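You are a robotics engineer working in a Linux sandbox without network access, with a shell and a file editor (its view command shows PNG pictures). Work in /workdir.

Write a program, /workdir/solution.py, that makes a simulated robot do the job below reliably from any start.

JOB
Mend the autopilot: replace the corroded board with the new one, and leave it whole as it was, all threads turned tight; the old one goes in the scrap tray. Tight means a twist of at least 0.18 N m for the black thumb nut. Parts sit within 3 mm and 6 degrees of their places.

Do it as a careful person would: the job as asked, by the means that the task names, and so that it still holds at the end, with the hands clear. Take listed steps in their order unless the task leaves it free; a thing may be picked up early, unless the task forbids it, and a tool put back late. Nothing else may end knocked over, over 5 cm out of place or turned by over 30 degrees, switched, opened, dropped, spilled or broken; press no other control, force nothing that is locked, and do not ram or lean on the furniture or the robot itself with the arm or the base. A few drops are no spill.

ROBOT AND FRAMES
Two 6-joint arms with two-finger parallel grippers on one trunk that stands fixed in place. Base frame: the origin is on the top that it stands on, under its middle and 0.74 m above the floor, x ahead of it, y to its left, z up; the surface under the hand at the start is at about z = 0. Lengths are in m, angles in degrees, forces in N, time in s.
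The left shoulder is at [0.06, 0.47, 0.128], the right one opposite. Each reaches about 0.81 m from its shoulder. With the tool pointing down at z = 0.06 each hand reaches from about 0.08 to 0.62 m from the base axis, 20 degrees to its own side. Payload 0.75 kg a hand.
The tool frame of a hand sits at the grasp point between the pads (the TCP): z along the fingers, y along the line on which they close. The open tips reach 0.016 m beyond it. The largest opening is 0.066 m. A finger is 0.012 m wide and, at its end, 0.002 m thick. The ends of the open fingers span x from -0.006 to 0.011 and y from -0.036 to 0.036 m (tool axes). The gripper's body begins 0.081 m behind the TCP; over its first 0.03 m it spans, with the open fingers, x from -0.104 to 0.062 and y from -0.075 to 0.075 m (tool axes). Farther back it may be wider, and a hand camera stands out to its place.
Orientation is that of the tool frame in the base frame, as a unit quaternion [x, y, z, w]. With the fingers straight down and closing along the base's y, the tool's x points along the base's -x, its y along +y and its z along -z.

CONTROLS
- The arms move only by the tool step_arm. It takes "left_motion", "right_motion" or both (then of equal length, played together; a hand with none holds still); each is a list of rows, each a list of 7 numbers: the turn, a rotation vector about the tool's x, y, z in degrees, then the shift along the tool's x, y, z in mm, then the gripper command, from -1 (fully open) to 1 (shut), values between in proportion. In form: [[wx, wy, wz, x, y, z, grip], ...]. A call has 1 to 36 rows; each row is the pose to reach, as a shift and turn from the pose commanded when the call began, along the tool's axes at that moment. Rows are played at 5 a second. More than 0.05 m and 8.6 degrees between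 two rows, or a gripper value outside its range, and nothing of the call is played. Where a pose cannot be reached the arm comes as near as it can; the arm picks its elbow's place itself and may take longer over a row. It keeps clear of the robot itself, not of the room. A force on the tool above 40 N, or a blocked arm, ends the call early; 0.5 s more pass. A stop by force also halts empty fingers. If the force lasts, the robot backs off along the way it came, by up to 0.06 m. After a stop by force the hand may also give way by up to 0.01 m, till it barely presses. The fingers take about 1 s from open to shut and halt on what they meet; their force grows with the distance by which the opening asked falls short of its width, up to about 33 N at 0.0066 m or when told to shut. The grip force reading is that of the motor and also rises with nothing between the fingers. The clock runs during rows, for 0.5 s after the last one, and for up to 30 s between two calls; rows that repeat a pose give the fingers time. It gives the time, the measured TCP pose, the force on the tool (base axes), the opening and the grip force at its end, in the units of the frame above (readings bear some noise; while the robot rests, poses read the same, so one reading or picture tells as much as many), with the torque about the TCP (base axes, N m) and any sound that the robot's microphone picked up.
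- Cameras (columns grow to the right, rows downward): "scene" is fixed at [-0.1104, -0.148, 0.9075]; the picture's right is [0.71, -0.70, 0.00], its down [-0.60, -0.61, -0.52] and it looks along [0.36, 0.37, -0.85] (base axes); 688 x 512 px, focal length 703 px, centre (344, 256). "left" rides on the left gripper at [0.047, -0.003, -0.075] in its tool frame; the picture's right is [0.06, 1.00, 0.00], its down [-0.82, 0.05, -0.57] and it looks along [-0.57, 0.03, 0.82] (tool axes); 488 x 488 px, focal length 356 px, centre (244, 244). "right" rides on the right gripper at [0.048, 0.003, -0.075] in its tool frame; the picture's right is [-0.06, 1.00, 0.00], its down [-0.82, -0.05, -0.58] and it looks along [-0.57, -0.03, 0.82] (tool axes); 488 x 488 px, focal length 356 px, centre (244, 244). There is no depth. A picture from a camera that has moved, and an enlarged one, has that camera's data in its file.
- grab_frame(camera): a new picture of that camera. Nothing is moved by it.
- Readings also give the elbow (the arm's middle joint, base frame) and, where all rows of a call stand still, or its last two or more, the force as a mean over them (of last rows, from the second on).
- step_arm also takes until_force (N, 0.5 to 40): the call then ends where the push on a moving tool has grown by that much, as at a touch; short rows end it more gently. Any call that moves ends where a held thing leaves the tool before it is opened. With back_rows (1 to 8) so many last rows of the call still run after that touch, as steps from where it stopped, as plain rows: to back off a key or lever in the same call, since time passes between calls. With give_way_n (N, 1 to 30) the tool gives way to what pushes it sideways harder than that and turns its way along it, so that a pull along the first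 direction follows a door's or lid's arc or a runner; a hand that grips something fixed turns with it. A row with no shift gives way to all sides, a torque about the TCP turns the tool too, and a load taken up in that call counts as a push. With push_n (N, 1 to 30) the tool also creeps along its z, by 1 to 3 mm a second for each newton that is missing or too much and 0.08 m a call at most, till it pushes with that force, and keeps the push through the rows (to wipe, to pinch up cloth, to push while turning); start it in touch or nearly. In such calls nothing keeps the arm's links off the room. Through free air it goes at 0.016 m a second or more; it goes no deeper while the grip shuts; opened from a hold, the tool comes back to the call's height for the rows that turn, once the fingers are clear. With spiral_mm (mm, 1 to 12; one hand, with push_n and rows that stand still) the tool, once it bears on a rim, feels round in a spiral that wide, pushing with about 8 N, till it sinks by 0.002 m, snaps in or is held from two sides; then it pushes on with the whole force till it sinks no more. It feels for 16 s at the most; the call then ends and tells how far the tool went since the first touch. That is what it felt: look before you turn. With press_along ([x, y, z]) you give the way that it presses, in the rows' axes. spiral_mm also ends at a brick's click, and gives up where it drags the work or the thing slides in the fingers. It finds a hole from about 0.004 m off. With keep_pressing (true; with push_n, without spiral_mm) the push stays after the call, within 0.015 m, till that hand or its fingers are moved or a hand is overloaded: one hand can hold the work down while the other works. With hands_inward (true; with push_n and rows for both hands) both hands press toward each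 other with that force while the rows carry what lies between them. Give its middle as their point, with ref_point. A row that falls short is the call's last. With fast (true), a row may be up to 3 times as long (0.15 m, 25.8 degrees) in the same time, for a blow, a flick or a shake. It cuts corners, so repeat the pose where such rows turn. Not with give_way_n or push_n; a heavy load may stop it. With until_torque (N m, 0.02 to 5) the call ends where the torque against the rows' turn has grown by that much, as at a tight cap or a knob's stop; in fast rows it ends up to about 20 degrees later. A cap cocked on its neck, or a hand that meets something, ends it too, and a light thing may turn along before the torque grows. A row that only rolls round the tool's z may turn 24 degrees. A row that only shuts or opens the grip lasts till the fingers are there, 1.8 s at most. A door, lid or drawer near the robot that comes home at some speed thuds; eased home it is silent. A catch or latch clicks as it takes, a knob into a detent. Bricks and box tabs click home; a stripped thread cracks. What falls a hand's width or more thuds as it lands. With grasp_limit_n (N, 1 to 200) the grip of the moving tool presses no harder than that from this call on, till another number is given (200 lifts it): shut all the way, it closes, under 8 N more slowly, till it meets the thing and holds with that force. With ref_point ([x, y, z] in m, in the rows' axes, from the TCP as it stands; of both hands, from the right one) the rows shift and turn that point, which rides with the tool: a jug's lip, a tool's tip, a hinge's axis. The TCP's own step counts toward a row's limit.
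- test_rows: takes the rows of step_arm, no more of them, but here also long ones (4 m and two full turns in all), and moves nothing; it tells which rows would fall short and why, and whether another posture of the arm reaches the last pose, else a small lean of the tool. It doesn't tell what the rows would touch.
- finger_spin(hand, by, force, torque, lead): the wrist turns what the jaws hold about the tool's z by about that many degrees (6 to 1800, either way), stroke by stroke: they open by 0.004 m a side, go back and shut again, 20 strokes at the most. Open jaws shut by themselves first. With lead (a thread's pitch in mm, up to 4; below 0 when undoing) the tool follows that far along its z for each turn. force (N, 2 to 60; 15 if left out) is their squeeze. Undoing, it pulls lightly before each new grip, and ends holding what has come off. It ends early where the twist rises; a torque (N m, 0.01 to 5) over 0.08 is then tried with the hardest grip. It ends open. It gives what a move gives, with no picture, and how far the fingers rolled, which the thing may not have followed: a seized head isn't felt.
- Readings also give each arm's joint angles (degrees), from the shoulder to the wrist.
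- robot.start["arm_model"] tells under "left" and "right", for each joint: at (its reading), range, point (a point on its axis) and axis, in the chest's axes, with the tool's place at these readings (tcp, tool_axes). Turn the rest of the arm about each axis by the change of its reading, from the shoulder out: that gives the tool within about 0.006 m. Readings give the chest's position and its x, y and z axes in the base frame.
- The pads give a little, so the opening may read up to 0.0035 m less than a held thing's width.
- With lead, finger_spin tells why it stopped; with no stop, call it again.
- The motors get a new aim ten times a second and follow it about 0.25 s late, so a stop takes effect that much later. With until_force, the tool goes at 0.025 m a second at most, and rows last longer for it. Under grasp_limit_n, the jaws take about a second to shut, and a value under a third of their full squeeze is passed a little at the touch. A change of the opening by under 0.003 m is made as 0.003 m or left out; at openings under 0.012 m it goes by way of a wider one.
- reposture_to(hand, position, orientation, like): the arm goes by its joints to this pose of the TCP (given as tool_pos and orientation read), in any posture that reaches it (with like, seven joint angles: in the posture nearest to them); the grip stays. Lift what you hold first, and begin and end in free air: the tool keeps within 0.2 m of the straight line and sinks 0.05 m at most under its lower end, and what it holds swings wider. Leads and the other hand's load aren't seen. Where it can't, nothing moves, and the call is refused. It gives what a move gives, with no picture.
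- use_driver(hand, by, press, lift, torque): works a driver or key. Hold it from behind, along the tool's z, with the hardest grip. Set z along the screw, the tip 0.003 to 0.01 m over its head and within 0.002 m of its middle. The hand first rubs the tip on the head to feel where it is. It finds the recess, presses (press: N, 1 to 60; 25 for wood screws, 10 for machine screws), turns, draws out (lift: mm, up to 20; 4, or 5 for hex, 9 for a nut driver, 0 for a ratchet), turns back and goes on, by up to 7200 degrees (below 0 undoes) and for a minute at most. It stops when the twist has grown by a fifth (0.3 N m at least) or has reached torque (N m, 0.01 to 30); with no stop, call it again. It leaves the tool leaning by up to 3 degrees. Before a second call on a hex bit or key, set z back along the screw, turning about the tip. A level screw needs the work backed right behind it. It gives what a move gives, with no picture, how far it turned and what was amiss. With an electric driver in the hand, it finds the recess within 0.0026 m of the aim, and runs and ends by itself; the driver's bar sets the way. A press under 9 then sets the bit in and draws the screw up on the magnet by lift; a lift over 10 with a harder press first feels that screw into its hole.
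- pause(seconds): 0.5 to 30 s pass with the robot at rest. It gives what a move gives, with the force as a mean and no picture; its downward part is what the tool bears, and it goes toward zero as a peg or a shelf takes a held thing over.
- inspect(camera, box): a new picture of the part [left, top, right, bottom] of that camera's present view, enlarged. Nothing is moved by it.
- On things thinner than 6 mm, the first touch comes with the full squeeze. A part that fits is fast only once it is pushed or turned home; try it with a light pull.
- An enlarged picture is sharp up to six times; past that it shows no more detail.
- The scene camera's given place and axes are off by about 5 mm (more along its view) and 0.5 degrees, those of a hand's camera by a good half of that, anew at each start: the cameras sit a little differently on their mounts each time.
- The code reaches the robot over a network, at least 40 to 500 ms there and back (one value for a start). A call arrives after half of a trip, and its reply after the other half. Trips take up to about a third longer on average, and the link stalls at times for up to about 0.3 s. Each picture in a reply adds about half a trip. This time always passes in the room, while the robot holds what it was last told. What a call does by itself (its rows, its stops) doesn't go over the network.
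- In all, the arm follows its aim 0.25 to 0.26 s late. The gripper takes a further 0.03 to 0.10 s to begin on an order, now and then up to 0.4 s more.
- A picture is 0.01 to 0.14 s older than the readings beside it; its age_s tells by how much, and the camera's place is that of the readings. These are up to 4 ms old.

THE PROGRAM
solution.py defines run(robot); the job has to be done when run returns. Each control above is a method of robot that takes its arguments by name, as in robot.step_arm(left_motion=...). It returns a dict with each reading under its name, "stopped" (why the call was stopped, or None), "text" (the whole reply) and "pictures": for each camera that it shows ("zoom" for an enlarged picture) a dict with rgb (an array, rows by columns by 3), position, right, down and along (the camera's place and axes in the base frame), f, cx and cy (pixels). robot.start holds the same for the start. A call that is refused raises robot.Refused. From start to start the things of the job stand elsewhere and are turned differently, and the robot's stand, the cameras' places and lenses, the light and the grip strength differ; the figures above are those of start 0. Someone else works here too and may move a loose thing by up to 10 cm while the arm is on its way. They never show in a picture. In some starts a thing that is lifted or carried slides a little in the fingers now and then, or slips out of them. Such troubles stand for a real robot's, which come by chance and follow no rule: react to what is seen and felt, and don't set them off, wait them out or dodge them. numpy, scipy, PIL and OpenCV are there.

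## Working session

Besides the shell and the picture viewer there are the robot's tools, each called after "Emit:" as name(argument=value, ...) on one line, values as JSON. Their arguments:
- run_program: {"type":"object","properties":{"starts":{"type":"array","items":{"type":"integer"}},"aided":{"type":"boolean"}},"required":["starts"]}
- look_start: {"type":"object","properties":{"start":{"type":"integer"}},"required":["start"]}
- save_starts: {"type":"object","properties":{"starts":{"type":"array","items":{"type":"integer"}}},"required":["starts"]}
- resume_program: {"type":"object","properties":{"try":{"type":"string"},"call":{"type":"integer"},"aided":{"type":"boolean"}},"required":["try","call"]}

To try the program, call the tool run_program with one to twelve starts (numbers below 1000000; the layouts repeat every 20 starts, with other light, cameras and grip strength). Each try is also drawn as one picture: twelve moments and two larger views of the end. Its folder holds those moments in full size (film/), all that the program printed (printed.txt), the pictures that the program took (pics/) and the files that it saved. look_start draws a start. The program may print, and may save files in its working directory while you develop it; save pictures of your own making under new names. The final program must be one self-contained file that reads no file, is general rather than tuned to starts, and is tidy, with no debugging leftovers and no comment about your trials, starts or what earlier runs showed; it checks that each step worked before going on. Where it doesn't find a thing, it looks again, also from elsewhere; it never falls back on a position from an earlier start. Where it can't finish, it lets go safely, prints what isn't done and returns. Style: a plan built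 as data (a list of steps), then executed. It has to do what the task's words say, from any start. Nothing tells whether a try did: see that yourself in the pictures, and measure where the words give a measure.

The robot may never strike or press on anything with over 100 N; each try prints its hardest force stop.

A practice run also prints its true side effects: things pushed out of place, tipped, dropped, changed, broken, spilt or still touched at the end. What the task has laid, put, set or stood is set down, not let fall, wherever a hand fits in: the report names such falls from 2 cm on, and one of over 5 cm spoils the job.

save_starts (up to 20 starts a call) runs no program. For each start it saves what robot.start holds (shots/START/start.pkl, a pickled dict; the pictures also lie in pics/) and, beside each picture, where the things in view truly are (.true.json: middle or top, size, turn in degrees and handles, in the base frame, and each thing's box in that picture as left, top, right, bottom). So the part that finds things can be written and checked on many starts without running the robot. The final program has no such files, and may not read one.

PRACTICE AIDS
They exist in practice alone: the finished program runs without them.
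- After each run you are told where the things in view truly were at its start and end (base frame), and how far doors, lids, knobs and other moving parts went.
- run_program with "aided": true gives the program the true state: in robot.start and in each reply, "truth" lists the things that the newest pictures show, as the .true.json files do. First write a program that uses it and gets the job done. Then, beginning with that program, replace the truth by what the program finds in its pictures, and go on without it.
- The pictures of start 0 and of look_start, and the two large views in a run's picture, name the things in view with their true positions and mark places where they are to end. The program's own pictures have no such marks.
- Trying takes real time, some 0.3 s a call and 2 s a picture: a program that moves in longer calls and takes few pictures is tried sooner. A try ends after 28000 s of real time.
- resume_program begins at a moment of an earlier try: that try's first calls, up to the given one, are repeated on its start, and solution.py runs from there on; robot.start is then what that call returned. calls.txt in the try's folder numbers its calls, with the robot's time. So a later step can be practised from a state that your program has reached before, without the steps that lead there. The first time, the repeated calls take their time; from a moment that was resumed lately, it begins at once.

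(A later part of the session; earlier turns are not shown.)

Emit:
run_program(starts=[100,101,102,103,104,105,106,107,108,109,110,111])

```text
start 100: the program ran to its end; ended at 823 s after 356 calls; force stops 0; side effects: none; picture: runs/025_start100/film.png
truly, at the start (base frame, m): autopilot cover middle [0.36, 0.05, 0.07], turned -90.0 degrees; new board middle [0.283, -0.166, 0.038], turned -73.0 degrees; black thumb nut middle [0.36, 0.126, 0.112], turned -90.0 degrees; black thumb nut middle [0.36, -0.026, 0.112], turned -90.0 degrees; scrap tray top [0.276, 0.384, 0.004], turned -70.0 degrees; board stand middle [0.283, -0.166, 0.008], turned -73.0 degrees; scrap tray middle [0.276, 0.384, 0.018], turned -70.0 degrees; leaflet middle [0.602, 0.049, 0.133], turned -109.0 degrees
truly, at the end (base frame, m): autopilot cover middle [0.359, 0.05, 0.07], turned -90.0 degrees; black thumb nut middle [0.36, 0.126, 0.112], turned -30.0 degrees; black thumb nut middle [0.36, -0.026, 0.112], turned -14.0 degrees; corroded board middle [0.276, 0.383, 0.037], turned -40.0 degrees; scrap tray top [0.276, 0.384, 0.004], turned -70.0 degrees; scrap tray middle [0.276, 0.384, 0.018], turned -70.0 degrees; board stand middle [0.284, -0.167, 0.008], turned -73.0 degrees
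find the things
undo the left nut
lay the left nut aside
undo the right nut
lay the right nut aside
lift off the cover
lift off the bar
pick out the corroded board
put the corroded board in the tray
see which way round the new board stands
plug in the new board
put the bar back
  the bar isn't where it was
put the cover back
screw the right nut on tight
screw the left nut on tight
take the hands clear
The autopilot is mended.

start 101: the program ran to its end; ended at 856 s after 348 calls; force stops 0; side effects: none; picture: runs/025_start101/film.png
truly, at the start (base frame, m): autopilot cover middle [0.31, 0.0, 0.07], turned -90.0 degrees; new board middle [0.241, -0.271, 0.038], turned -101.0 degrees; black thumb nut middle [0.31, 0.076, 0.112], turned -90.0 degrees; black thumb nut middle [0.31, -0.076, 0.112], turned -90.0 degrees; leaflet middle [0.52, -0.122, 0.133], turned -77.0 degrees; board stand middle [0.241, -0.271, 0.008], turned -101.0 degrees; scrap tray middle [0.133, 0.239, 0.018], turned -66.0 degrees
truly, at the end (base frame, m): autopilot cover middle [0.311, 0.0, 0.07], turned -90.0 degrees; black thumb nut middle [0.31, 0.076, 0.112], turned -71.0 degrees; black thumb nut middle [0.31, -0.076, 0.112], turned -45.0 degrees; corroded board middle [0.132, 0.238, 0.037], turned 129.0 degrees; scrap tray top [0.133, 0.239, 0.004], turned -66.0 degrees; board stand middle [0.241, -0.271, 0.008], turned -101.0 degrees; scrap tray middle [0.133, 0.239, 0.018], turned -66.0 degrees; leaflet middle [0.52, -0.122, 0.133], turned -77.0 degrees
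find the things
undo the left nut
lay the left nut aside
undo the right nut
lay the right nut aside
lift off the cover
lift off the bar
pick out the corroded board
put the corroded board in the tray
see which way round the new board stands
plug in the new board
put the bar back
put the cover back
screw the right nut on tight
screw the left nut on tight
take the hands clear
The autopilot is mended.

start 102: the program ran to its end; ended at 837 s after 354 calls; force stops 0; side effects: none; picture: runs/025_start102/film.png
truly, at the start (base frame, m): autopilot cover middle [0.36, 0.0, 0.07], turned -90.0 degrees; new board middle [0.339, -0.262, 0.038], turned -82.0 degrees; black thumb nut middle [0.36, 0.076, 0.112], turned -90.0 degrees; black thumb nut middle [0.36, -0.076, 0.112], turned -90.0 degrees; scrap tray top [0.38, 0.313, 0.004], turned -67.0 degrees; board stand middle [0.339, -0.262, 0.008], turned -82.0 degrees; scrap tray middle [0.38, 0.313, 0.018], turned -67.0 degrees
truly, at the end (base frame, m): autopilot cover middle [0.361, -0.001, 0.07], turned -90.0 degrees; black thumb nut middle [0.36, 0.076, 0.112], turned -42.0 degrees; black thumb nut middle [0.36, -0.076, 0.112], turned -51.0 degrees; corroded board middle [0.382, 0.315, 0.037], turned -67.0 degrees; scrap tray top [0.38, 0.313, 0.004], turned -67.0 degrees; scrap tray middle [0.38, 0.313, 0.018], turned -67.0 degrees; board stand middle [0.339, -0.262, 0.008], turned -82.0 degrees
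find the things
undo the left nut
lay the left nut aside
undo the right nut
lay the right nut aside
lift off the cover
lift off the bar
pick out the corroded board
put the corroded board in the tray
see which way round the new board stands
plug in the new board
put the bar back
put the cover back
screw the right nut on tight
screw the left nut on tight
take the hands clear
The autopilot is mended.

start 103: the program ran to its end; ended at 948 s after 384 calls; force stops 0; side effects: none; picture: runs/025_start103/film.png
truly, at the start (base frame, m): autopilot cover middle [0.31, 0.0, 0.07], turned -90.0 degrees; new board middle [0.175, -0.212, 0.038], turned -115.0 degrees; black thumb nut middle [0.31, 0.076, 0.112], turned -90.0 degrees; black thumb nut middle [0.31, -0.076, 0.112], turned -90.0 degrees; scrap tray top [0.153, 0.261, 0.004], turned -97.0 degrees; board stand middle [0.175, -0.212, 0.008], turned -115.0 degrees; leaflet middle [0.572, -0.05, 0.133], turned -89.0 degrees; scrap tray middle [0.153, 0.261, 0.018], turned -97.0 degrees
truly, at the end (base frame, m): autopilot cover middle [0.31, 0.0, 0.07], turned -90.0 degrees; black thumb nut middle [0.31, 0.076, 0.112], turned -33.0 degrees; black thumb nut middle [0.31, -0.076, 0.112], turned -76.0 degrees; corroded board middle [0.154, 0.262, 0.037], turned 128.0 degrees; scrap tray top [0.153, 0.261, 0.004], turned -97.0 degrees; scrap tray middle [0.153, 0.261, 0.018], turned -97.0 degrees; board stand middle [0.175, -0.213, 0.008], turned -115.0 degrees
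find the things
undo the left nut
lay the left nut aside
undo the right nut
lay the right nut aside
lift off the cover
lift off the bar
pick out the corroded board
put the corroded board in the tray
see which way round the new board stands
plug in the new board
put the bar back
  the bar isn't where it was
put the cover back
  the cover slipped out of the fingers
screw the right nut on tight
screw the left nut on tight
take the hands clear
The autopilot is mended.

start 104: the program ran to its end; ended at 924 s after 363 calls; force stops 0; side effects: none; picture: runs/025_start104/film.png
truly, at the start (base frame, m): autopilot cover middle [0.36, 0.05, 0.07], turned -90.0 degrees; new board middle [0.288, -0.207, 0.038], turned -73.0 degrees; black thumb nut middle [0.36, 0.126, 0.112], turned -90.0 degrees; black thumb nut middle [0.36, -0.026, 0.112], turned -90.0 degrees; scrap tray top [0.247, 0.332, 0.004], turned -119.0 degrees; board stand middle [0.288, -0.207, 0.008], turned -73.0 degrees; scrap tray middle [0.247, 0.332, 0.018], turned -119.0 degrees; leaflet middle [0.587, 0.12, 0.133], turned -103.0 degrees
truly, at the end (base frame, m): autopilot cover middle [0.36, 0.05, 0.07], turned -90.0 degrees; black thumb nut middle [0.36, 0.126, 0.112], turned -32.0 degrees; black thumb nut middle [0.36, -0.026, 0.112], turned -52.0 degrees; corroded board middle [0.247, 0.333, 0.037], turned -45.0 degrees; scrap tray top [0.247, 0.332, 0.004], turned -119.0 degrees; scrap tray middle [0.247, 0.332, 0.018], turned -119.0 degrees; board stand middle [0.288, -0.209, 0.008], turned -73.0 degrees
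find the things
undo the left nut
lay the left nut aside
undo the right nut
lay the right nut aside
lift off the cover
lift off the bar
pick out the corroded board
put the corroded board in the tray
see which way round the new board stands
plug in the new board
put the bar back
put the cover back
screw the right nut on tight
screw the left nut on tight
take the hands clear
The autopilot is mended.

start 105: the program ran to its end; ended at 898 s after 366 calls; force stops 0; side effects: none; picture: runs/025_start105/film.png
truly, at the start (base frame, m): autopilot cover middle [0.36, 0.15, 0.07], turned -90.0 degrees; new board middle [0.271, -0.071, 0.038], turned -75.0 degrees; black thumb nut middle [0.36, 0.226, 0.112], turned -90.0 degrees; black thumb nut middle [0.36, 0.074, 0.112], turned -90.0 degrees; scrap tray top [0.253, 0.368, 0.004], turned -116.0 degrees; scrap tray middle [0.253, 0.368, 0.018], turned -116.0 degrees
truly, at the end (base frame, m): autopilot cover middle [0.36, 0.151, 0.07], turned -90.0 degrees; black thumb nut middle [0.36, 0.226, 0.112], turned -34.0 degrees; black thumb nut middle [0.36, 0.074, 0.112], turned -47.0 degrees; corroded board middle [0.254, 0.366, 0.037], turned 170.0 degrees; scrap tray top [0.253, 0.368, 0.004], turned -116.0 degrees; scrap tray middle [0.253, 0.368, 0.018], turned -116.0 degrees; board stand middle [0.271, -0.071, 0.008], turned -75.0 degrees
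find the things
undo the left nut
lay the left nut aside
undo the right nut
lay the right nut aside
lift off the cover
lift off the bar
pick out the corroded board
put the corroded board in the tray
see which way round the new board stands
plug in the new board
  the new board can't be brought to its place in this grip
put the bar back
put the cover back
screw the right nut on tight
screw the left nut on tight
take the hands clear
The autopilot is mended.

start 106: the program ran to its end; ended at 850 s after 361 calls; force stops 0; side effects: none; picture: runs/025_start106/film.png
truly, at the start (base frame, m): autopilot cover middle [0.31, 0.0, 0.07], turned -90.0 degrees; new board middle [0.238, -0.185, 0.038], turned -120.0 degrees; black thumb nut middle [0.31, 0.076, 0.112], turned -90.0 degrees; black thumb nut middle [0.31, -0.076, 0.112], turned -90.0 degrees; scrap tray top [0.214, 0.227, 0.004], turned -79.0 degrees; board stand middle [0.238, -0.185, 0.008], turned -120.0 degrees; scrap tray middle [0.214, 0.227, 0.018], turned -79.0 degrees; leaflet middle [0.584, -0.098, 0.133], turned -95.0 degrees
truly, at the end (base frame, m): autopilot cover middle [0.31, -0.001, 0.07], turned -90.0 degrees; black thumb nut middle [0.31, 0.076, 0.112], turned -49.0 degrees; black thumb nut middle [0.31, -0.076, 0.112], turned -46.0 degrees; corroded board middle [0.216, 0.225, 0.037], turned 146.0 degrees; scrap tray top [0.215, 0.226, 0.004], turned -79.0 degrees; scrap tray middle [0.215, 0.226, 0.018], turned -79.0 degrees; board stand middle [0.237, -0.187, 0.008], turned -120.0 degrees
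find the things
undo the left nut
lay the left nut aside
undo the right nut
lay the right nut aside
lift off the cover
lift off the bar
pick out the corroded board
put the corroded board in the tray
see which way round the new board stands
plug in the new board
put the bar back
put the cover back
screw the right nut on tight
screw the left nut on tight
take the hands clear
The autopilot is mended.

start 107: the program ran to its end; ended at 798 s after 345 calls; force stops 0; side effects: none; picture: runs/025_start107/film.png
truly, at the start (base frame, m): autopilot cover middle [0.21, -0.1, 0.07], turned -90.0 degrees; new board middle [0.05, -0.274, 0.038], turned -83.0 degrees; black thumb nut middle [0.21, -0.024, 0.112], turned -90.0 degrees; black thumb nut middle [0.21, -0.176, 0.112], turned -90.0 degrees; scrap tray top [0.187, 0.279, 0.004], turned -102.0 degrees; scrap tray middle [0.187, 0.279, 0.018], turned -102.0 degrees; leaflet middle [0.472, -0.099, 0.133], turned -78.0 degrees; board stand middle [0.05, -0.274, 0.008], turned -83.0 degrees
truly, at the end (base frame, m): autopilot cover middle [0.211, -0.101, 0.07], turned -90.0 degrees; black thumb nut middle [0.21, -0.024, 0.112], turned -56.0 degrees; black thumb nut middle [0.21, -0.176, 0.112], turned -69.0 degrees; corroded board middle [0.189, 0.278, 0.037], turned -72.0 degrees; scrap tray top [0.187, 0.279, 0.004], turned -102.0 degrees; scrap tray middle [0.187, 0.279, 0.018], turned -102.0 degrees; board stand middle [0.051, -0.274, 0.008], turned -84.0 degrees; leaflet middle [0.472, -0.099, 0.133], turned -78.0 degrees
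find the things
undo the left nut
lay the left nut aside
undo the right nut
lay the right nut aside
lift off the cover
lift off the bar
pick out the corroded board
put the corroded board in the tray
see which way round the new board stands
plug in the new board
put the bar back
put the cover back
screw the right nut on tight
screw the left nut on tight
take the hands clear
The autopilot is mended.

start 108: the program ran to its end; ended at 973 s after 359 calls; force stops 0; side effects: none; picture: runs/025_start108/film.png
truly, at the start (base frame, m): autopilot cover middle [0.31, 0.0, 0.07], turned -90.0 degrees; new board middle [0.155, -0.147, 0.038], turned -71.0 degrees; black thumb nut middle [0.31, 0.076, 0.112], turned -90.0 degrees; black thumb nut middle [0.31, -0.076, 0.112], turned -90.0 degrees; scrap tray top [0.097, 0.251, 0.004], turned -95.0 degrees; board stand middle [0.155, -0.147, 0.008], turned -71.0 degrees; leaflet middle [0.583, 0.085, 0.133], turned -96.0 degrees; scrap tray middle [0.097, 0.251, 0.018], turned -95.0 degrees
truly, at the end (base frame, m): autopilot cover middle [0.31, 0.0, 0.07], turned -90.0 degrees; black thumb nut middle [0.31, 0.076, 0.112], turned -102.0 degrees; black thumb nut middle [0.31, -0.076, 0.112], turned -78.0 degrees; corroded board middle [0.097, 0.249, 0.037], turned 115.0 degrees; scrap tray top [0.097, 0.251, 0.004], turned -95.0 degrees; scrap tray middle [0.097, 0.251, 0.018], turned -95.0 degrees; board stand middle [0.155, -0.147, 0.008], turned -71.0 degrees
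find the things
undo the left nut
lay the left nut aside
undo the right nut
lay the right nut aside
lift off the cover
lift off the bar
pick out the corroded board
put the corroded board in the tray
see which way round the new board stands
plug in the new board
put the bar back
put the cover back
screw the right nut on tight
screw the left nut on tight
take the hands clear
The autopilot is mended.

start 109: the program ran to its end; ended at 804 s after 344 calls; force stops 0; side effects: none; picture: runs/025_start109/film.png
truly, at the start (base frame, m): autopilot cover middle [0.31, 0.0, 0.07], turned -90.0 degrees; new board middle [0.306, -0.288, 0.038], turned -122.0 degrees; black thumb nut middle [0.31, 0.076, 0.112], turned -90.0 degrees; black thumb nut middle [0.31, -0.076, 0.112], turned -90.0 degrees; scrap tray top [0.279, 0.352, 0.004], turned -111.0 degrees; scrap tray middle [0.279, 0.352, 0.018], turned -111.0 degrees; leaflet middle [0.569, 0.095, 0.133], turned -97.0 degrees; board stand middle [0.306, -0.288, 0.008], turned -122.0 degrees
truly, at the end (base frame, m): autopilot cover middle [0.311, 0.0, 0.07], turned -90.0 degrees; black thumb nut middle [0.31, 0.076, 0.112], turned -30.0 degrees; black thumb nut middle [0.31, -0.076, 0.112], turned -52.0 degrees; corroded board middle [0.279, 0.351, 0.037], turned -51.0 degrees; scrap tray top [0.279, 0.352, 0.004], turned -111.0 degrees; scrap tray middle [0.279, 0.352, 0.018], turned -111.0 degrees; board stand middle [0.306, -0.287, 0.008], turned -122.0 degrees
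find the things
undo the left nut
lay the left nut aside
undo the right nut
lay the right nut aside
lift off the cover
lift off the bar
pick out the corroded board
put the corroded board in the tray
see which way round the new board stands
plug in the new board
put the bar back
put the cover back
screw the right nut on tight
screw the left nut on tight
take the hands clear
The autopilot is mended.

start 110: the program ran to its end; ended at 957 s after 369 calls; force stops 0; side effects: none; picture: runs/025_start110/film.png
truly, at the start (base frame, m): autopilot cover middle [0.36, 0.0, 0.07], turned -90.0 degrees; new board middle [0.32, -0.209, 0.038], turned -122.0 degrees; black thumb nut middle [0.36, 0.076, 0.112], turned -90.0 degrees; black thumb nut middle [0.36, -0.076, 0.112], turned -90.0 degrees; scrap tray top [0.337, 0.383, 0.004], turned -103.0 degrees; board stand middle [0.32, -0.209, 0.008], turned -122.0 degrees; leaflet middle [0.538, -0.008, 0.133], turned -95.0 degrees; scrap tray middle [0.337, 0.383, 0.018], turned -103.0 degrees
truly, at the end (base frame, m): autopilot cover middle [0.359, 0.001, 0.07], turned -90.0 degrees; black thumb nut middle [0.36, 0.076, 0.112], turned 49.0 degrees; black thumb nut middle [0.36, -0.076, 0.112], turned -83.0 degrees; corroded board middle [0.341, 0.384, 0.037], turned -163.0 degrees; scrap tray top [0.338, 0.383, 0.004], turned -103.0 degrees; scrap tray middle [0.338, 0.383, 0.018], turned -103.0 degrees; board stand middle [0.32, -0.21, 0.008], turned -122.0 degrees
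find the things
undo the left nut
lay the left nut aside
undo the right nut
lay the right nut aside
lift off the cover
lift off the bar
pick out the corroded board
put the corroded board in the tray
see which way round the new board stands
plug in the new board
put the bar back
put the cover back
screw the right nut on tight
screw the left nut on tight
take the hands clear
The autopilot is mended.

start 111: the program ran to its end; ended at 872 s after 356 calls; force stops 0; side effects: none; picture: runs/025_start111/film.png
truly, at the start (base frame, m): autopilot cover middle [0.26, -0.05, 0.07], turned -90.0 degrees; new board middle [0.166, -0.295, 0.038], turned -53.0 degrees; black thumb nut middle [0.26, 0.026, 0.112], turned -90.0 degrees; black thumb nut middle [0.26, -0.126, 0.112], turned -90.0 degrees; scrap tray top [0.259, 0.256, 0.004], turned -110.0 degrees; leaflet middle [0.53, 0.078, 0.133], turned -109.0 degrees; scrap tray middle [0.259, 0.256, 0.018], turned -110.0 degrees; board stand middle [0.166, -0.295, 0.008], turned -53.0 degrees
truly, at the end (base frame, m): autopilot cover middle [0.26, -0.049, 0.07], turned -90.0 degrees; black thumb nut middle [0.26, 0.026, 0.112], turned -52.0 degrees; black thumb nut middle [0.26, -0.126, 0.112], turned -112.0 degrees; corroded board middle [0.262, 0.251, 0.037], turned 176.0 degrees; scrap tray top [0.259, 0.255, 0.004], turned -110.0 degrees; scrap tray middle [0.259, 0.255, 0.018], turned -110.0 degrees; board stand middle [0.166, -0.296, 0.008], turned -53.0 degrees
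find the things
undo the left nut
lay the left nut aside
undo the right nut
lay the right nut aside
lift off the cover
lift off the bar
pick out the corroded board
put the corroded board in the tray
see which way round the new board stands
plug in the new board
put the bar back
put the cover back
screw the right nut on tight
  the right nut isn't where it was
screw the left nut on tight
take the hands clear
The autopilot is mended.
```

```bash
cd /workdir && wc -l solution.py src/*.py && ls runs | tail -15 && ls runs/025_start103 && cat runs/025_start103/printed.txt && awk 'length>120' solution.py | wc -l
```

```text
  1721 solution.py
   118 src/a_geom.py
   127 src/b_shapes.py
   246 src/c_view.py
    90 src/d_models.py
   136 src/e_chain.py
   317 src/f_arm.py
   197 src/g_bench.py
   490 src/h_job.py
  3442 total
024_start79
024_start80
024_start81
025_start100
025_start101
025_start102
025_start103
025_start104
025_start105
025_start106
025_start107
025_start108
025_start109
025_start110
025_start111
calls.txt
film
film.png
pics
printed.txt
solution.py
find the things
undo the left nut
lay the left nut aside
undo the right nut
lay the right nut aside
lift off the cover
lift off the bar
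pick out the corroded board
put the corroded board in the tray
see which way round the new board stands
plug in the new board
put the bar back
  the bar isn't where it was
put the cover back
  the cover slipped out of the fingers
screw the right nut on tight
screw the left nut on tight
take the hands clear
The autopilot is mended.
20
```

```bash
cd /workdir && cat runs/025_start105/printed.txt; ls runs/025_start103/film; wc -l runs/025_start103/calls.txt; head -c 1500 runs/025_start103/calls.txt
```

```text
find the things
undo the left nut
lay the left nut aside
undo the right nut
lay the right nut aside
lift off the cover
lift off the bar
pick out the corroded board
put the corroded board in the tray
see which way round the new board stands
plug in the new board
  the new board can't be brought to its place in this grip
put the bar back
put the cover back
screw the right nut on tight
screw the left nut on tight
take the hands clear
The autopilot is mended.
00_0s.png
01_50s.png
02_86s.png
03_141s.png
04_227s.png
05_304s.png
06_430s.png
07_509s.png
08_602s.png
09_731s.png
10_841s.png
11_948s.png
384 runs/025_start103/calls.txt
1 12.1 s step_arm
2 17.8 s step_arm
3 18.0 s grab_frame
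4 24.9 s step_arm
5 25.1 s grab_frame
6 32.7 s step_arm
7 37.5 s step_arm
8 37.8 s grab_frame
9 45.1 s step_arm
10 50.0 s step_arm
11 50.2 s grab_frame
12 58.2 s step_arm
13 58.4 s grab_frame
14 59.1 s grab_frame
15 59.8 s grab_frame
16 66.8 s step_arm
17 67.0 s grab_frame
18 69.1 s step_arm
19 71.7 s step_arm
20 71.9 s grab_frame
21 74.9 s step_arm
22 76.9 s step_arm
23 78.8 s step_arm
24 80.6 s step_arm
25 81.8 s step_arm
26 85.8 s step_arm
27 86.9 s step_arm
28 90.9 s step_arm
29 92.1 s step_arm
30 96.0 s step_arm
31 97.2 s step_arm
32 101.2 s step_arm
33 102.5 s step_arm
34 106.5 s step_arm
35 107.7 s step_arm
36 111.7 s step_arm
37 112.8 s step_arm
38 116.8 s step_arm
39 118.0 s step_arm
40 121.9 s step_arm
41 123.1 s step_arm
42 127.0 s step_arm
43 128.2 s step_arm
44 132.2 s step_arm
45 133.4 s step_arm
46 137.3 s step_arm
47 138.9 s step_arm
48 140.7 s step_arm
49 141.8 s step_arm
50 145.8 s step_arm
51 147.0 s step_arm
52 151.0 s step_arm
53 152.5 s step_arm
54 154.9 s step_arm
55 162.7 s step_arm
56 166.9 s step_arm
57 167.2 s grab_frame
58 171.2 s step_arm
59 172.9 s step_arm
60 174.1 s step_arm
61 176.5 s step_arm
62 177.8 s step_arm
63 178.1 s grab_frame
64 178.7 s grab_frame
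65 186.7 s step_arm
66 192.6 s step_arm
67 192.8 s grab_frame
68 194.6 s step_arm
69 197.2 s step_arm
70 197.4 s grab_frame
71 201.1 s step_arm
72 203.2 s step_arm
73 205.0 s step_arm
74 206.7 s step_arm
75 210.7 s step_arm
76 211.8 s s
```

View /workdir/runs/025_start103/film.png

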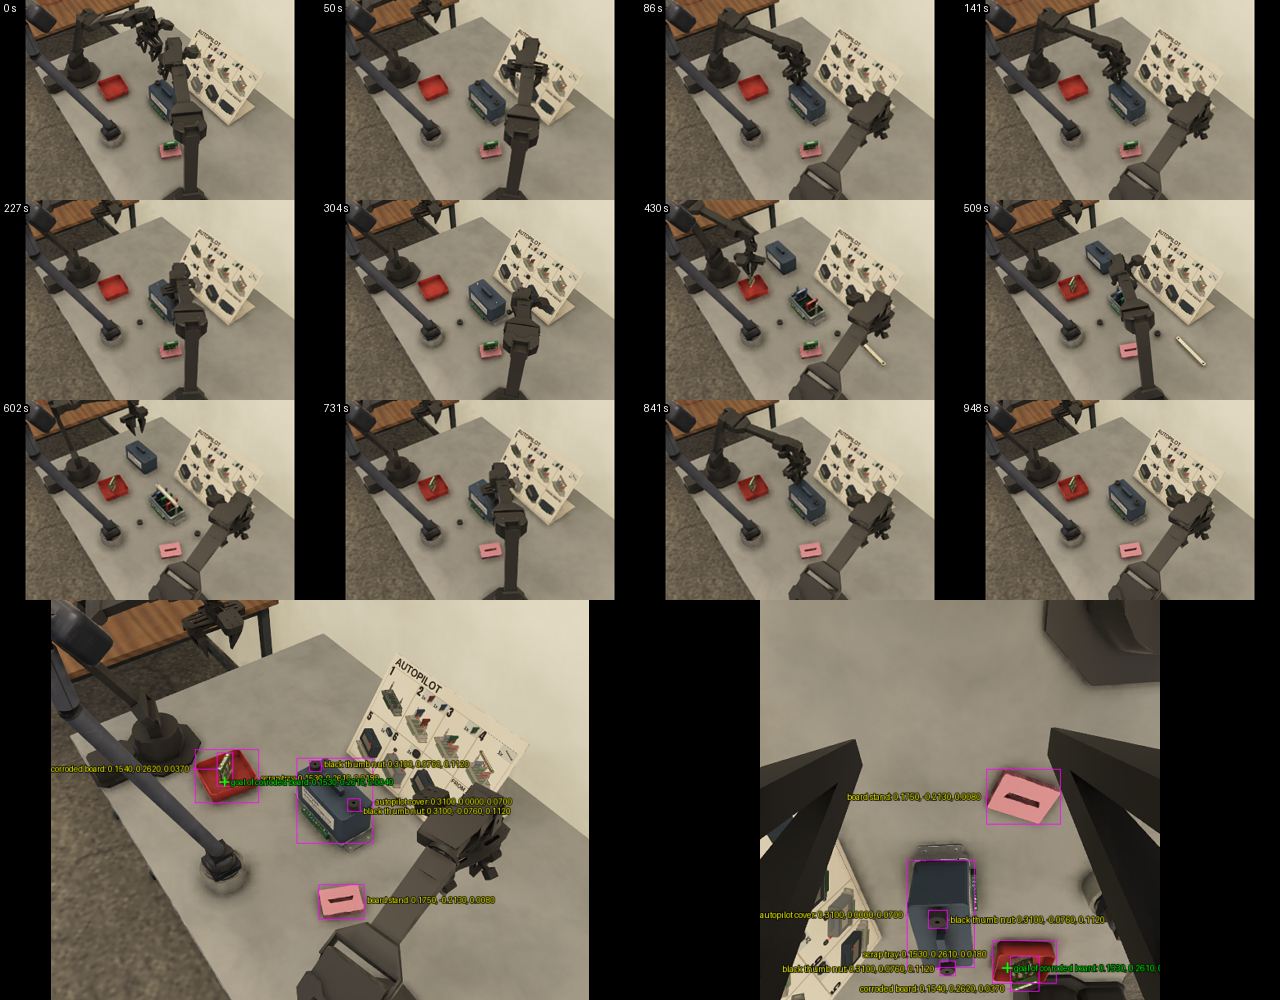

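```bash
cd /workdir && cat src/h_job.py
```

```text
# ---------------------------------------------------------------- the job

TRIES = 8
FULL_ROLL = 160.0
TIGHT = 0.28
TABLE_HOVER = 45.0


class Places:
    """Poses at which a thing may be set down, in the frame of what it goes on, and their costs."""

    def __init__(self, on, poses, costs=0.0):
        self.on, self.poses = on, poses.reshape(-1, 4, 4)
        self.costs = np.broadcast_to(costs, poses.shape[:-2]).ravel()

    @property
    def frame(self):
        return self.on.pose if self.on else np.eye(4)


def lettering(view, T):
    """The white print on the handle of a board at T, seen from straight above."""
    points = grid(np.arange(-22, 22.1, 0.4), np.arange(-5.2, 5.3, 0.4), [66])
    pixels = view.project(apply(T, points)).astype(np.float32).reshape(-1, 27, 2)
    return cv2.remap(view.tone.min(axis=2), pixels[..., 0], pixels[..., 1], cv2.INTER_LINEAR)


class Job:
    def __init__(self, robot):
        self.robot, self.bench = robot, Bench()
        self.autopilot = self.bench.autopilot
        self.arms = [Arm(robot, "left"), Arm(robot, "right")]
        self.first_view = View(robot.start["pictures"]["scene"])
        self.print_on_old, self.searches = None, 0

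    # ---- getting about

    def other(self, arm):
        return self.arms[arm is self.arms[0]]

    def obstacles(self, arm):
        other = self.other(arm)
        centres, radii = other.body(other.pose, other.q, other.opening)
        hand = box((centres - radii[:, None])[:-3].min(axis=0), (centres + radii[:, None])[:-3].max(axis=0))
        return self.bench.boxes() + [hand]

    def park(self, arm):
        """Takes the hand high up to its own side, looking toward the middle."""
        side = np.sign(arm.chain.shoulder[1])
        goal = shift(270, 410 * side, 290) @ turn(z=-90 * side) @ DOWN
        if not near(arm.pose, goal, 40, 20):
            arm.travel(goal, self.obstacles(arm))

    def go(self, arm, goal):
        self.park(self.other(arm))
        if not near(arm.pose, goal, 6, 3):
            arm.travel(goal, self.obstacles(arm))

    def rise(self, arm, height):
        arm.glide(arm.chain.within_reach(shift(z=height) @ arm.pose, 590))

    # ---- looking

    def overview(self):
        return View(self.robot.grab_frame(camera="scene")["pictures"]["scene"], self.first_view.white)

    def lookouts(self, thing):
        """Arms and poses from which to look, and how far from the thing's last place: near it first, then all over."""
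        close = [] if thing.pose is None else [thing.pose[:2, 3]] * 3
        wide = [*grid([150, 420], [-130, 130]), *grid([300], [-400, 400]), *grid([520], [-330, 330])]
        for k, aim in enumerate(close + wide):
            arm = min(self.arms, key=lambda arm: norm(arm.chain.shoulder[:2] - aim))
            x, y = aim - arm.chain.shoulder[:2]
            heading = np.degrees(np.arctan2(y, x)) + ((0, 65, -65)[(k + self.searches) % 3] if k < len(close) else 0)
            goal = arm.chain.within_reach(shift(*aim) @ turn(z=heading) @ shift(x=-70, z=290) @ DOWN)
            if arm.reaches(goal):
                yield arm, goal, SHOVE if k < len(close) else np.inf

    def seek(self, thing):
        """Looks for a thing that lies by itself, with the hands' cameras and at last with the scene camera."""
        lookouts = list(self.lookouts(thing))
        self.searches += 1
        for arm, goal, reach in lookouts:
            self.go(arm, goal)
            if not arm.load:
                arm.fingers_to(WIDE_OPEN)
            view = arm.look()
            if self.autopilot.pose is not None and thing is not self.autopilot:
                self.bench.take_bearings(view, arm)
            if thing.slipped and self.bench.fallen_back(view, thing) or self.bench.find(view, arm, thing, reach):
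                return True
        self.withdraw()
        return self.bench.find(self.overview(), None, thing, np.inf)

    def sight(self, arm, root):
        """Learns from a picture how the hand stands to a thing."""
        view, before = arm.look(), root.pose
        if root is self.autopilot:
            if not self.bench.take_bearings(view, arm) and not arm.load:
                self.withdraw()
                self.bench.take_bearings(arm.look(), arm)
                raise Mishap("the autopilot can't be made out")
        elif not self.bench.find(view, arm, root) or not near(before, root.pose, 35, 20):
            root.lose(before)
            raise Mishap(f"the {root.name} isn't where it was")
        return view

    # ---- choosing arm, grasp and place

    def hovers(self, thing, on):
        return thing.hovers if on is self.autopilot else (TABLE_HOVER,)

    def effort(self, arm, thing, tools, on):
        """The cost of holding the thing with the tool at these poses, and of lifting it from there."""
        poses = shift(z=[[5], [self.hovers(thing, on)[0]]]) @ tools
        q = arm.joints_for(poses, 1)
        cost = arm.chain.strain(q).sum(axis=0)
        ok = np.isfinite(cost)
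        room = arm.room(poses[:, ok], q[:, ok], self.bench.boxes(thing), thing.grasps.opening)
        cost[ok] += np.where(room < 0.25, np.inf, 4 * np.maximum(1 - room, 0) ** 2).sum(axis=0)
        if on is self.autopilot:
            cost += np.sum((self.autopilot.pose - tools)[..., :2, 3] * tools[..., :2, 0], axis=-1) / 100
            cost[thing.threaded & (tools[..., 2, 2] > -0.99)] = np.inf
        return cost

    def place_costs(self, arm, thing, grasp, places):
        return self.effort(arm, thing, places.frame @ places.poses @ grasp, places.on) + places.costs

    def choose(self, thing, places):
        """The arm and the grasp with which the thing is best taken to one of the places, if there are any."""
        grasps, choices = thing.grasps, []
        for arm in self.arms:
            costs = grasps.costs + self.effort(arm, thing, thing.pose @ grasps.poses, thing.on)
            for k in np.argsort(costs)[:np.isfinite(costs).sum()]:
                if costs[k] < min((choice[0] for choice in choices), default=np.inf):
                    choices.append((costs[k] + self.place_costs(arm, thing, grasps.poses[k], places).min(), arm, k))
        cost, arm, k = min(choices, key=lambda choice: choice[0], default=(np.inf, None, 0))
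        return (arm, grasps.poses[k]) if np.isfinite(cost) else None

    def spots(self, thing, leeway=1.5):
        """Free places on the table, the nearer to the autopilot the better."""
        yaws = np.array([-120, 0, 120] if thing.threaded else [-45, 0, 45, 90])
        poses = pose(grid(np.arange(100, 481, 30), np.arange(-450, 451, 30), [0]))[:, None] @ turn(z=yaws)
        free = distances(apply(poses, thing.shape.frame), self.bench.boxes(thing)[1:]).min(axis=-1)
        wanted = 100 if thing.shape.frame[:, 2].max() > 80 else 70
        costs = 8 * np.maximum(1 - free / wanted, 0) ** 2 + norm(gap(self.autopilot.pose, poses)[..., :2], axis=-1) / 400
        keep = (free > 25) & (costs < costs.min() + leeway)
        return Places(None, poses[keep], (costs + np.abs(yaws) / 450)[keep])

    def stopovers(self, thing, places):
        """Free places on the table from which the thing can be taken on to one of the places."""
        spots = self.spots(thing, leeway=3.0)
        onward = np.full(len(spots.poses), np.inf)
        for arm in self.arms:
            for grasp, cost in zip(thing.grasps.poses, thing.grasps.costs):
                cost += self.place_costs(arm, thing, grasp, places).min()
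                if np.isfinite(cost):
                    onward = np.minimum(onward, cost + self.effort(arm, thing, spots.poses @ grasp, None))
        best = np.argsort(spots.costs + onward)[:150]
        return Places(None, spots.poses[best], (spots.costs + onward)[best])

    def seats(self, thing):
        return Places(self.autopilot, thing.seat @ turn(z=np.arange(0, 360, 30) if thing.threaded else 0))

    def in_tray(self):
        x, y, yaw = grid([-18, 0, 18], [-18, 0, 18], np.arange(0, 360, 15)).T
        return Places(self.bench["tray"], shift(x, y, TRAY_FLOOR) @ turn(z=yaw), np.hypot(x, y) / 40)

    # ---- taking and setting down

    def survey_for(self, thing, places):
        """Brings the hand that is to move the thing to where it sees all of it."""
        choice = self.choose(thing, places) or self.choose(thing, self.stopovers(thing, places))
        if not choice:
            raise Mishap(f"neither arm has the room and the reach to move the {thing.name}")
        arm, grasp = choice
        self.go(arm, arm.chain.within_reach(thing.pose @ grasp @ shift(z=-90)))
        arm.fingers_to(WIDE_OPEN)
        return arm, grasp, self.sight(arm, thing.root)

    def approach(self, thing, places):
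        """Brings the fingers, by sight, to just over the thing."""
        arm, grasp, _ = self.survey_for(thing, places)
        arm.fingers_to(thing.grasps.opening)
        arm.glide(shift(z=27) @ thing.pose @ grasp)
        self.sight(arm, thing.root)
        return arm, grasp

    def descend(self, arm, goal):
        if not near(arm.pose, shift(z=27) @ goal, 6, 4):
            arm.glide(shift(z=27) @ goal, pace=8)
        arm.glide(goal, pace=8)
        arm.settle(goal, within=1.2)

    def grip(self, arm, thing):
        arm.fingers_to(0)
        if abs(arm.opening - thing.grasps.width) > 3.5:
            raise Mishap(f"the fingers missed the {thing.name}")

    def lift(self, arm, thing, grasp):
        """Takes the gripped thing up; the pads have lined it up with the hand but for sliding and swinging."""
        off = inv(arm.pose) @ thing.pose @ grasp
        arm.carry(thing, shift(off[0, 3], 0, off[2, 3]) @ turn(y=rotvec(off)[1]) @ inv(grasp))
        goal = shift(z=self.hovers(thing, thing.on)[0]) @ thing.pose @ inv(arm.hold)
        thing.put(None)
        arm.glide(goal, pace=9)

    def holder(self, thing):
        return next((arm for arm in self.arms if arm.load is thing), None)

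    def take(self, thing, places):
        if self.holder(thing):
            return self.holder(thing)
        arm, grasp = self.approach(thing, places)
        self.descend(arm, thing.pose @ grasp)
        self.grip(arm, thing)
        self.lift(arm, thing, grasp)
        return arm

    def bring(self, arm, places):
        """Carries the load to just over the best of the places, by sight. Returns that place."""
        costs = self.place_costs(arm, arm.load, inv(arm.hold), places)
        if np.isinf(costs.min()):
            thing = arm.load
            if places.on:
                self.set_down(arm, self.stopovers(thing, places))
            raise Mishap(f"the {thing.name} can't be brought to its place in this grip")
        local = places.poses[costs.argmin()]
        for k, height in enumerate(self.hovers(arm.load, places.on)):
            goal = shift(z=height) @ places.frame @ local @ inv(arm.hold)
            arm.glide(goal, pace=9) if k else self.go(arm, goal)
            self.sight(arm, places.on or self.autopilot)
        return local

    def seat(self, arm, T, height, allowed=2.5):
        """Lowers the load from that height to T; where it sits up, tries a little to each side."""
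        for k, aside in enumerate(((0, 0), (0, 0), (-1.3, 0), (1.3, 0), (0, -1.2), (0, 1.2), (-2.6, 0), (2.6, 0))):
            offset = pose(turn(z=yaw_of(arm.pose @ DOWN))[:3, :2] @ aside)
            if k:
                arm.glide(shift(z=height + 8) @ offset @ T @ inv(arm.hold), pace=9)
                self.bench.take_bearings(arm.look(), arm)
            goal = offset @ T @ inv(arm.hold)
            arm.settle(shift(z=height) @ goal, within=max(allowed - 4, 0.6))
            if arm.lower(goal) < allowed:
                return
        raise Mishap(f"the {arm.load.name} won't go down into its place")

    def let_go(self, arm, local, on):
        thing = arm.load
        arm.press(0)
        arm.carry(None)
        thing.put(local, on)
        self.draw_back(arm, thing)

    def draw_back(self, arm, thing):
        """Opens the hand, lifts it off the thing and sees that this has stayed in its place."""
        arm.fingers_to(thing.grasps.opening)
        self.rise(arm, 60)
        arm.fingers_to(WIDE_OPEN)
        view = self.sight(arm, thing.root)
        if thing.on is self.autopilot:
            self.bench.check_seat(view, thing)

    def set_down(self, arm, places):
        local = self.bring(arm, places)
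        allowed = 2.5 if places.on is self.autopilot else 8.0
        self.seat(arm, places.frame @ local, self.hovers(arm.load, places.on)[-1], allowed)
        self.let_go(arm, local, places.on)

    # ---- threads

    def regrip(self, arm, nut, roll, place):
        """Lets go of the nut, rolls back, draws the tool toward the place and grips again."""
        arm.fingers_to(38)
        arm.roll_to(roll, np.clip(0.6 * (place - arm.pose[:3, 3]), -2, 2) + 0.15 * UP * np.sign(roll))
        self.grip(arm, nut)

    def comes_off(self, arm):
        """Whether the gripped nut follows a light pull."""
        start = arm.pose
        arm.glide(shift(z=4) @ start, free=False)
        if arm.pose[2, 3] > start[2, 3] + 1.5:
            return True
        arm.press(0)
        return False

    def come_down_rolled(self, arm, nut, grasp, roll):
        """Grips the nut on its stud with the last joint at that angle. Returns the grasp."""
        arm.roll_to(roll)
        grasp = grasp @ turn(z=yaw_of(inv(nut.pose @ grasp) @ arm.pose))
        self.descend(arm, nut.pose @ grasp)
        arm.press(0)
        self.grip(arm, nut)
        return grasp

    def tighten(self, arm, nut):
        """Turns the nut down in strokes till the twist rises, then on in small steps till it is tight."""
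        idle = [0.1]
        for _ in range(16):
            nut.put(shift(z=max(nut.local[2, 3] - nut.seat[2, 3] - 0.9, 0)) @ nut.seat, self.autopilot)
            self.regrip(arm, nut, -FULL_ROLL, apply(nut.pose, nut.grasps.poses[0, :3, 3]))
            if not arm.roll_to(FULL_ROLL, -0.9 * UP, until_torque=0.1) and arm.twist < np.median(idle) + 0.1:
                idle.append(arm.twist)
                continue
            self.regrip(arm, nut, -FULL_ROLL, apply(nut.pose, nut.grasps.poses[0, :3, 3]))
            twists = []
            while len(twists) < 2 or (twists[-1] > 0.1 and len(twists) < 14):
                arm.roll_to(arm.roll + 8)
                twists.append(arm.twist - np.median(idle))
                if len(twists) > 1 and min(twists[-2:]) > TIGHT - 0.03 or twists[-1] > TIGHT + 0.08:
                    return
        raise Mishap(f"the {nut.name} doesn't get tight")

    # ---- the steps of the plan

    def survey(self, *things):
        for thing in things:
            self.bench.find(self.first_view, None, thing)
        self.withdraw()
        view = self.overview()
        for thing in things:
            if not self.bench.find(view, None, thing) and thing.pose is None and not self.seek(thing) and thing.needed:
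                raise Stuck(f"the {thing.name} is nowhere to be seen")
        for arm in self.arms:
            self.withdraw()
            self.bench.take_bearings(arm.look(), arm)

    def unscrew(self, nut):
        if not nut.fast:
            return
        arm, grasp = self.approach(nut, self.spots(nut))
        self.come_down_rolled(arm, nut, grasp, FULL_ROLL)
        for stroke in range(16):
            arm.roll_to(-FULL_ROLL, 0.9 * UP)
            nut.put(shift(z=min(nut.local[2, 3] - nut.seat[2, 3] + 0.9, 6)) @ nut.seat, self.autopilot)
            if nut.local[2, 3] > nut.seat[2, 3] + 5 and self.comes_off(arm):
                break
            self.regrip(arm, nut, FULL_ROLL, apply(nut.pose, grasp[:3, 3]))
        else:
            raise Mishap(f"the {nut.name} doesn't come off")
        nut.put(shift(z=3) @ nut.local, self.autopilot)
        nut.fast = False
        self.lift(arm, nut, grasp @ turn(z=yaw_of(inv(nut.pose @ grasp) @ arm.pose)))

    def lay_aside(self, thing):
        if thing.on is self.autopilot or self.holder(thing):
            self.set_down(self.take(thing, self.spots(thing)), self.spots(thing))

    def pick_out(self, old, *others):
        """The board to be replaced is the one of the new board's colour."""
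        _, _, view = self.survey_for(old, self.spots(old))
        green = [view.evidence("green", apply(board.pose, grid(range(-30, 31, 3), [-4, 0, 4], [66]))).mean() for board in (old, *others)]
        if max(green) < 0.25:
            raise Mishap("no board matches the new one")
        if np.argmax(green):
            found = others[np.argmax(green) - 1]
            old.seat, found.seat = found.seat, old.seat
            for board in (old, found):
                board.put(board.seat, self.autopilot)
        self.bench["new board"].seat = old.seat
        self.print_on_old = lettering(view, old.pose)

    def scrap(self, board, tray):
        if board.on is not tray:
            self.set_down(self.take(board, self.in_tray()), self.in_tray())

    def tell_ends(self, board):
        """The board is keyed: its lettering has to read the same way as the old one's did."""
        _, _, view = self.survey_for(board, self.seats(board))
        pattern = self.print_on_old[8:-8, 3:-3]
        match = [cv2.matchTemplate(lettering(view, board.pose @ turn(z=yaw)), pattern, cv2.TM_CCOEFF_NORMED).max() for yaw in (0, 180)]
        if match[1] > match[0]:
            board.root.put(board.root.pose @ turn(z=180))

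    def plug_in(self, board):
        arm = self.take(board, self.seats(board))
        local = self.bring(arm, self.seats(board))
        self.seat(arm, self.autopilot.pose @ local, 14, allowed=4.0)
        for newtons in (14, 20, 26, 31, 35):
            arm.press(newtons)
            if "snap" in arm.heard or "click" in arm.heard:
                return self.let_go(arm, local, self.autopilot)
        raise Mishap(f"the {board.name} doesn't snap in")

    def put_back(self, thing):
        self.set_down(self.take(thing, self.seats(thing)), self.seats(thing))

    def screw_on(self, nut):
        if nut.fast:
            arm, grasp = self.approach(nut, self.seats(nut))
            self.come_down_rolled(arm, nut, grasp, -FULL_ROLL)
        else:
            arm = self.take(nut, self.seats(nut))
            self.bring(arm, self.seats(nut))
            arm.roll_to(-FULL_ROLL)
            T = self.autopilot.pose @ shift(z=6) @ nut.seat
            self.seat(arm, T @ turn(z=yaw_of(inv(T) @ arm.pose @ arm.hold)), nut.hovers[-1] - 6, allowed=4.5)
            arm.press(5)
            arm.roll_to(FULL_ROLL, until_torque=0.15)
            if self.comes_off(arm):
                raise Mishap(f"the {nut.name} hasn't caught its thread")
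            arm.carry(None)
            nut.put(shift(z=5) @ nut.seat, self.autopilot)
            nut.fast = True
        self.tighten(arm, nut)
        nut.put(nut.seat, self.autopilot)
        self.draw_back(arm, nut)

    def withdraw(self):
        for arm in self.arms:
            self.park(arm)

    # ---- when something goes wrong

    def put_away(self, arm):
        """Sets the load down where it is safe: the new board on its stand, else on the table."""
        places = Places(self.bench["stand"], ON_STAND @ turn(z=[0]))
        if arm.load is not self.bench["new board"] or np.isinf(self.place_costs(arm, arm.load, inv(arm.hold), places).min()):
            places = self.spots(arm.load)
        self.set_down(arm, places)

    def recover(self, empty):
        """Brings the hands into free air, finds what has gone astray, and empties the hands if asked to."""
        for arm in self.arms:
            if arm.load:
                self.rise(arm, max(arm.load.seat[2, 3] + arm.load.hovers[0] - (arm.pose @ arm.hold)[2, 3], 0))
            elif arm.pose[2, 3] < 180:
                arm.press(0)
                arm.fingers_to(max(arm.opening, 40))
                self.rise(arm, 60)
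        for thing in self.bench.loose():
            if thing.lost and not self.seek(thing):
                raise Stuck(f"the {thing.name} is nowhere to be seen")
        for arm in self.arms:
            if arm.load and empty:
                self.put_away(arm)

    def perform(self, action, names):
        for attempt in range(TRIES):
            try:
                if attempt:
                    self.recover(empty=attempt % 2 == 0)
                elif not any(arm.load for arm in self.arms) and self.bench.loose():
                    self.bench.refresh(self.overview())
                return action(self, *(self.bench[name] for name in names))
            except Mishap as mishap:
                print(f"  {mishap}")
        raise Stuck(f"{TRIES} tries have failed")

    def give_up(self):
        for action in (lambda: self.recover(empty=True), self.withdraw):
            try:
                action()
            except (Mishap, Stuck) as trouble:
                print(f"  {trouble}")


PLAN = [
    ("find the things", Job.survey, ["autopilot", "leaflet", "tray", "stand"]),
    ("undo the left nut", Job.unscrew, ["left nut"]),
    ("lay the left nut aside", Job.lay_aside, ["left nut"]),
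    ("undo the right nut", Job.unscrew, ["right nut"]),
    ("lay the right nut aside", Job.lay_aside, ["right nut"]),
    ("lift off the cover", Job.lay_aside, ["cover"]),
    ("lift off the bar", Job.lay_aside, ["bar"]),
    ("pick out the corroded board", Job.pick_out, ["old board", "second board", "third board"]),
    ("put the corroded board in the tray", Job.scrap, ["old board", "tray"]),
    ("see which way round the new board stands", Job.tell_ends, ["new board"]),
    ("plug in the new board", Job.plug_in, ["new board"]),
    ("put the bar back", Job.put_back, ["bar"]),
    ("put the cover back", Job.put_back, ["cover"]),
    ("screw the right nut on tight", Job.screw_on, ["right nut"]),
    ("screw the left nut on tight", Job.screw_on, ["left nut"]),
    ("take the hands clear", Job.withdraw, []),
]


def run(robot):
    job = Job(robot)
    for number, (words, action, names) in enumerate(PLAN):
        print(words)
        try:
            job.perform(action, names)
        except Stuck as trouble:
            job.give_up()
            print(f"Stopped: {trouble}. Not done: " + "; ".join(step[0] for step in PLAN[number:]))
            return
    print("The autopilot is mended.")
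```

```bash
cd /workdir && awk '$2>560 && $2<720' runs/025_start103/calls.txt | tr '\n' ';'; echo; ls runs/025_start103/pics | grep png | tr '\n' ' '
```

```text
225 563.2 s step_arm;226 565.0 s step_arm;227 566.1 s step_arm;228 568.5 s step_arm;229 569.9 s step_arm;230 570.1 s grab_frame;231 571.2 s grab_frame;232 578.0 s step_arm;233 582.1 s step_arm;234 582.4 s grab_frame;235 584.4 s step_arm;236 587.0 s step_arm;237 587.2 s grab_frame;238 590.2 s step_arm;239 592.1 s step_arm;240 593.5 s step_arm;241 596.1 s step_arm;242 597.8 s step_arm;243 599.4 s step_arm;244 602.0 s step_arm;245 605.7 s step_arm;246 607.0 s step_arm;247 607.3 s grab_frame;248 612.6 s step_arm;249 612.8 s grab_frame;250 614.8 s step_arm;251 617.4 s step_arm;252 617.7 s grab_frame;253 620.8 s step_arm;254 622.2 s step_arm;255 624.6 s step_arm;256 631.0 s step_arm;257 631.3 s grab_frame;258 634.5 s step_arm;259 636.5 s step_arm;260 638.5 s step_arm;261 640.5 s step_arm;262 647.0 s step_arm;263 648.8 s step_arm;264 650.1 s step_arm;265 652.7 s step_arm;266 654.1 s step_arm;267 654.4 s grab_frame;268 656.6 s grab_frame;269 663.5 s step_arm;270 669.3 s step_arm;271 669.5 s grab_frame;272 671.0 s step_arm;273 673.6 s step_arm;274 673.8 s grab_frame;275 676.3 s step_arm;276 677.5 s step_arm;277 679.9 s step_arm;278 685.9 s step_arm;279 686.1 s grab_frame;280 688.7 s step_arm;281 688.9 s grab_frame;282 692.0 s step_arm;283 694.0 s step_arm;284 695.9 s step_arm;285 698.1 s step_arm;286 699.9 s step_arm;287 703.9 s step_arm;288 705.4 s step_arm;289 707.2 s step_arm;290 708.4 s step_arm;291 712.3 s step_arm;292 713.5 s step_arm;293 719.5 s step_arm;
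000_left.png 000_right.png 000_scene.png 005_scene.png 008_right.png 012_left.png 017_right.png 021_left.png 022_right.png 023_scene.png 026_left.png 029_left.png 079_left.png 086_left.png 087_scene.png 091_right.png 094_right.png 137_right.png 144_right.png 145_scene.png 148_left.png 152_left.png 158_left.png 164_left.png 165_scene.png 168_right.png 171_right.png 177_right.png 184_right.png 185_scene.png 188_left.png 189_scene.png 190_left.png 193_left.png 200_left.png 206_left.png 207_scene.png 210_right.png 211_scene.png 212_right.png 215_right.png 221_right.png 224_right.png 229_right.png 238_right.png 240_scene.png 242_right.png 245_right.png 251_right.png 254_right.png 257_right.png 262_right.png 264_right.png 271_right.png 272_scene.png 275_left.png 278_left.png 289_left.png 291_left.png 294_left.png 299_left.png 310_left.png 311_scene.png 314_right.png 317_right.png 322_right.png 324_right.png 371_right.png 372_scene.png 375_left.png 378_left.png 383_left.png 385_left.png 430_left.png 431_scene.png 
```

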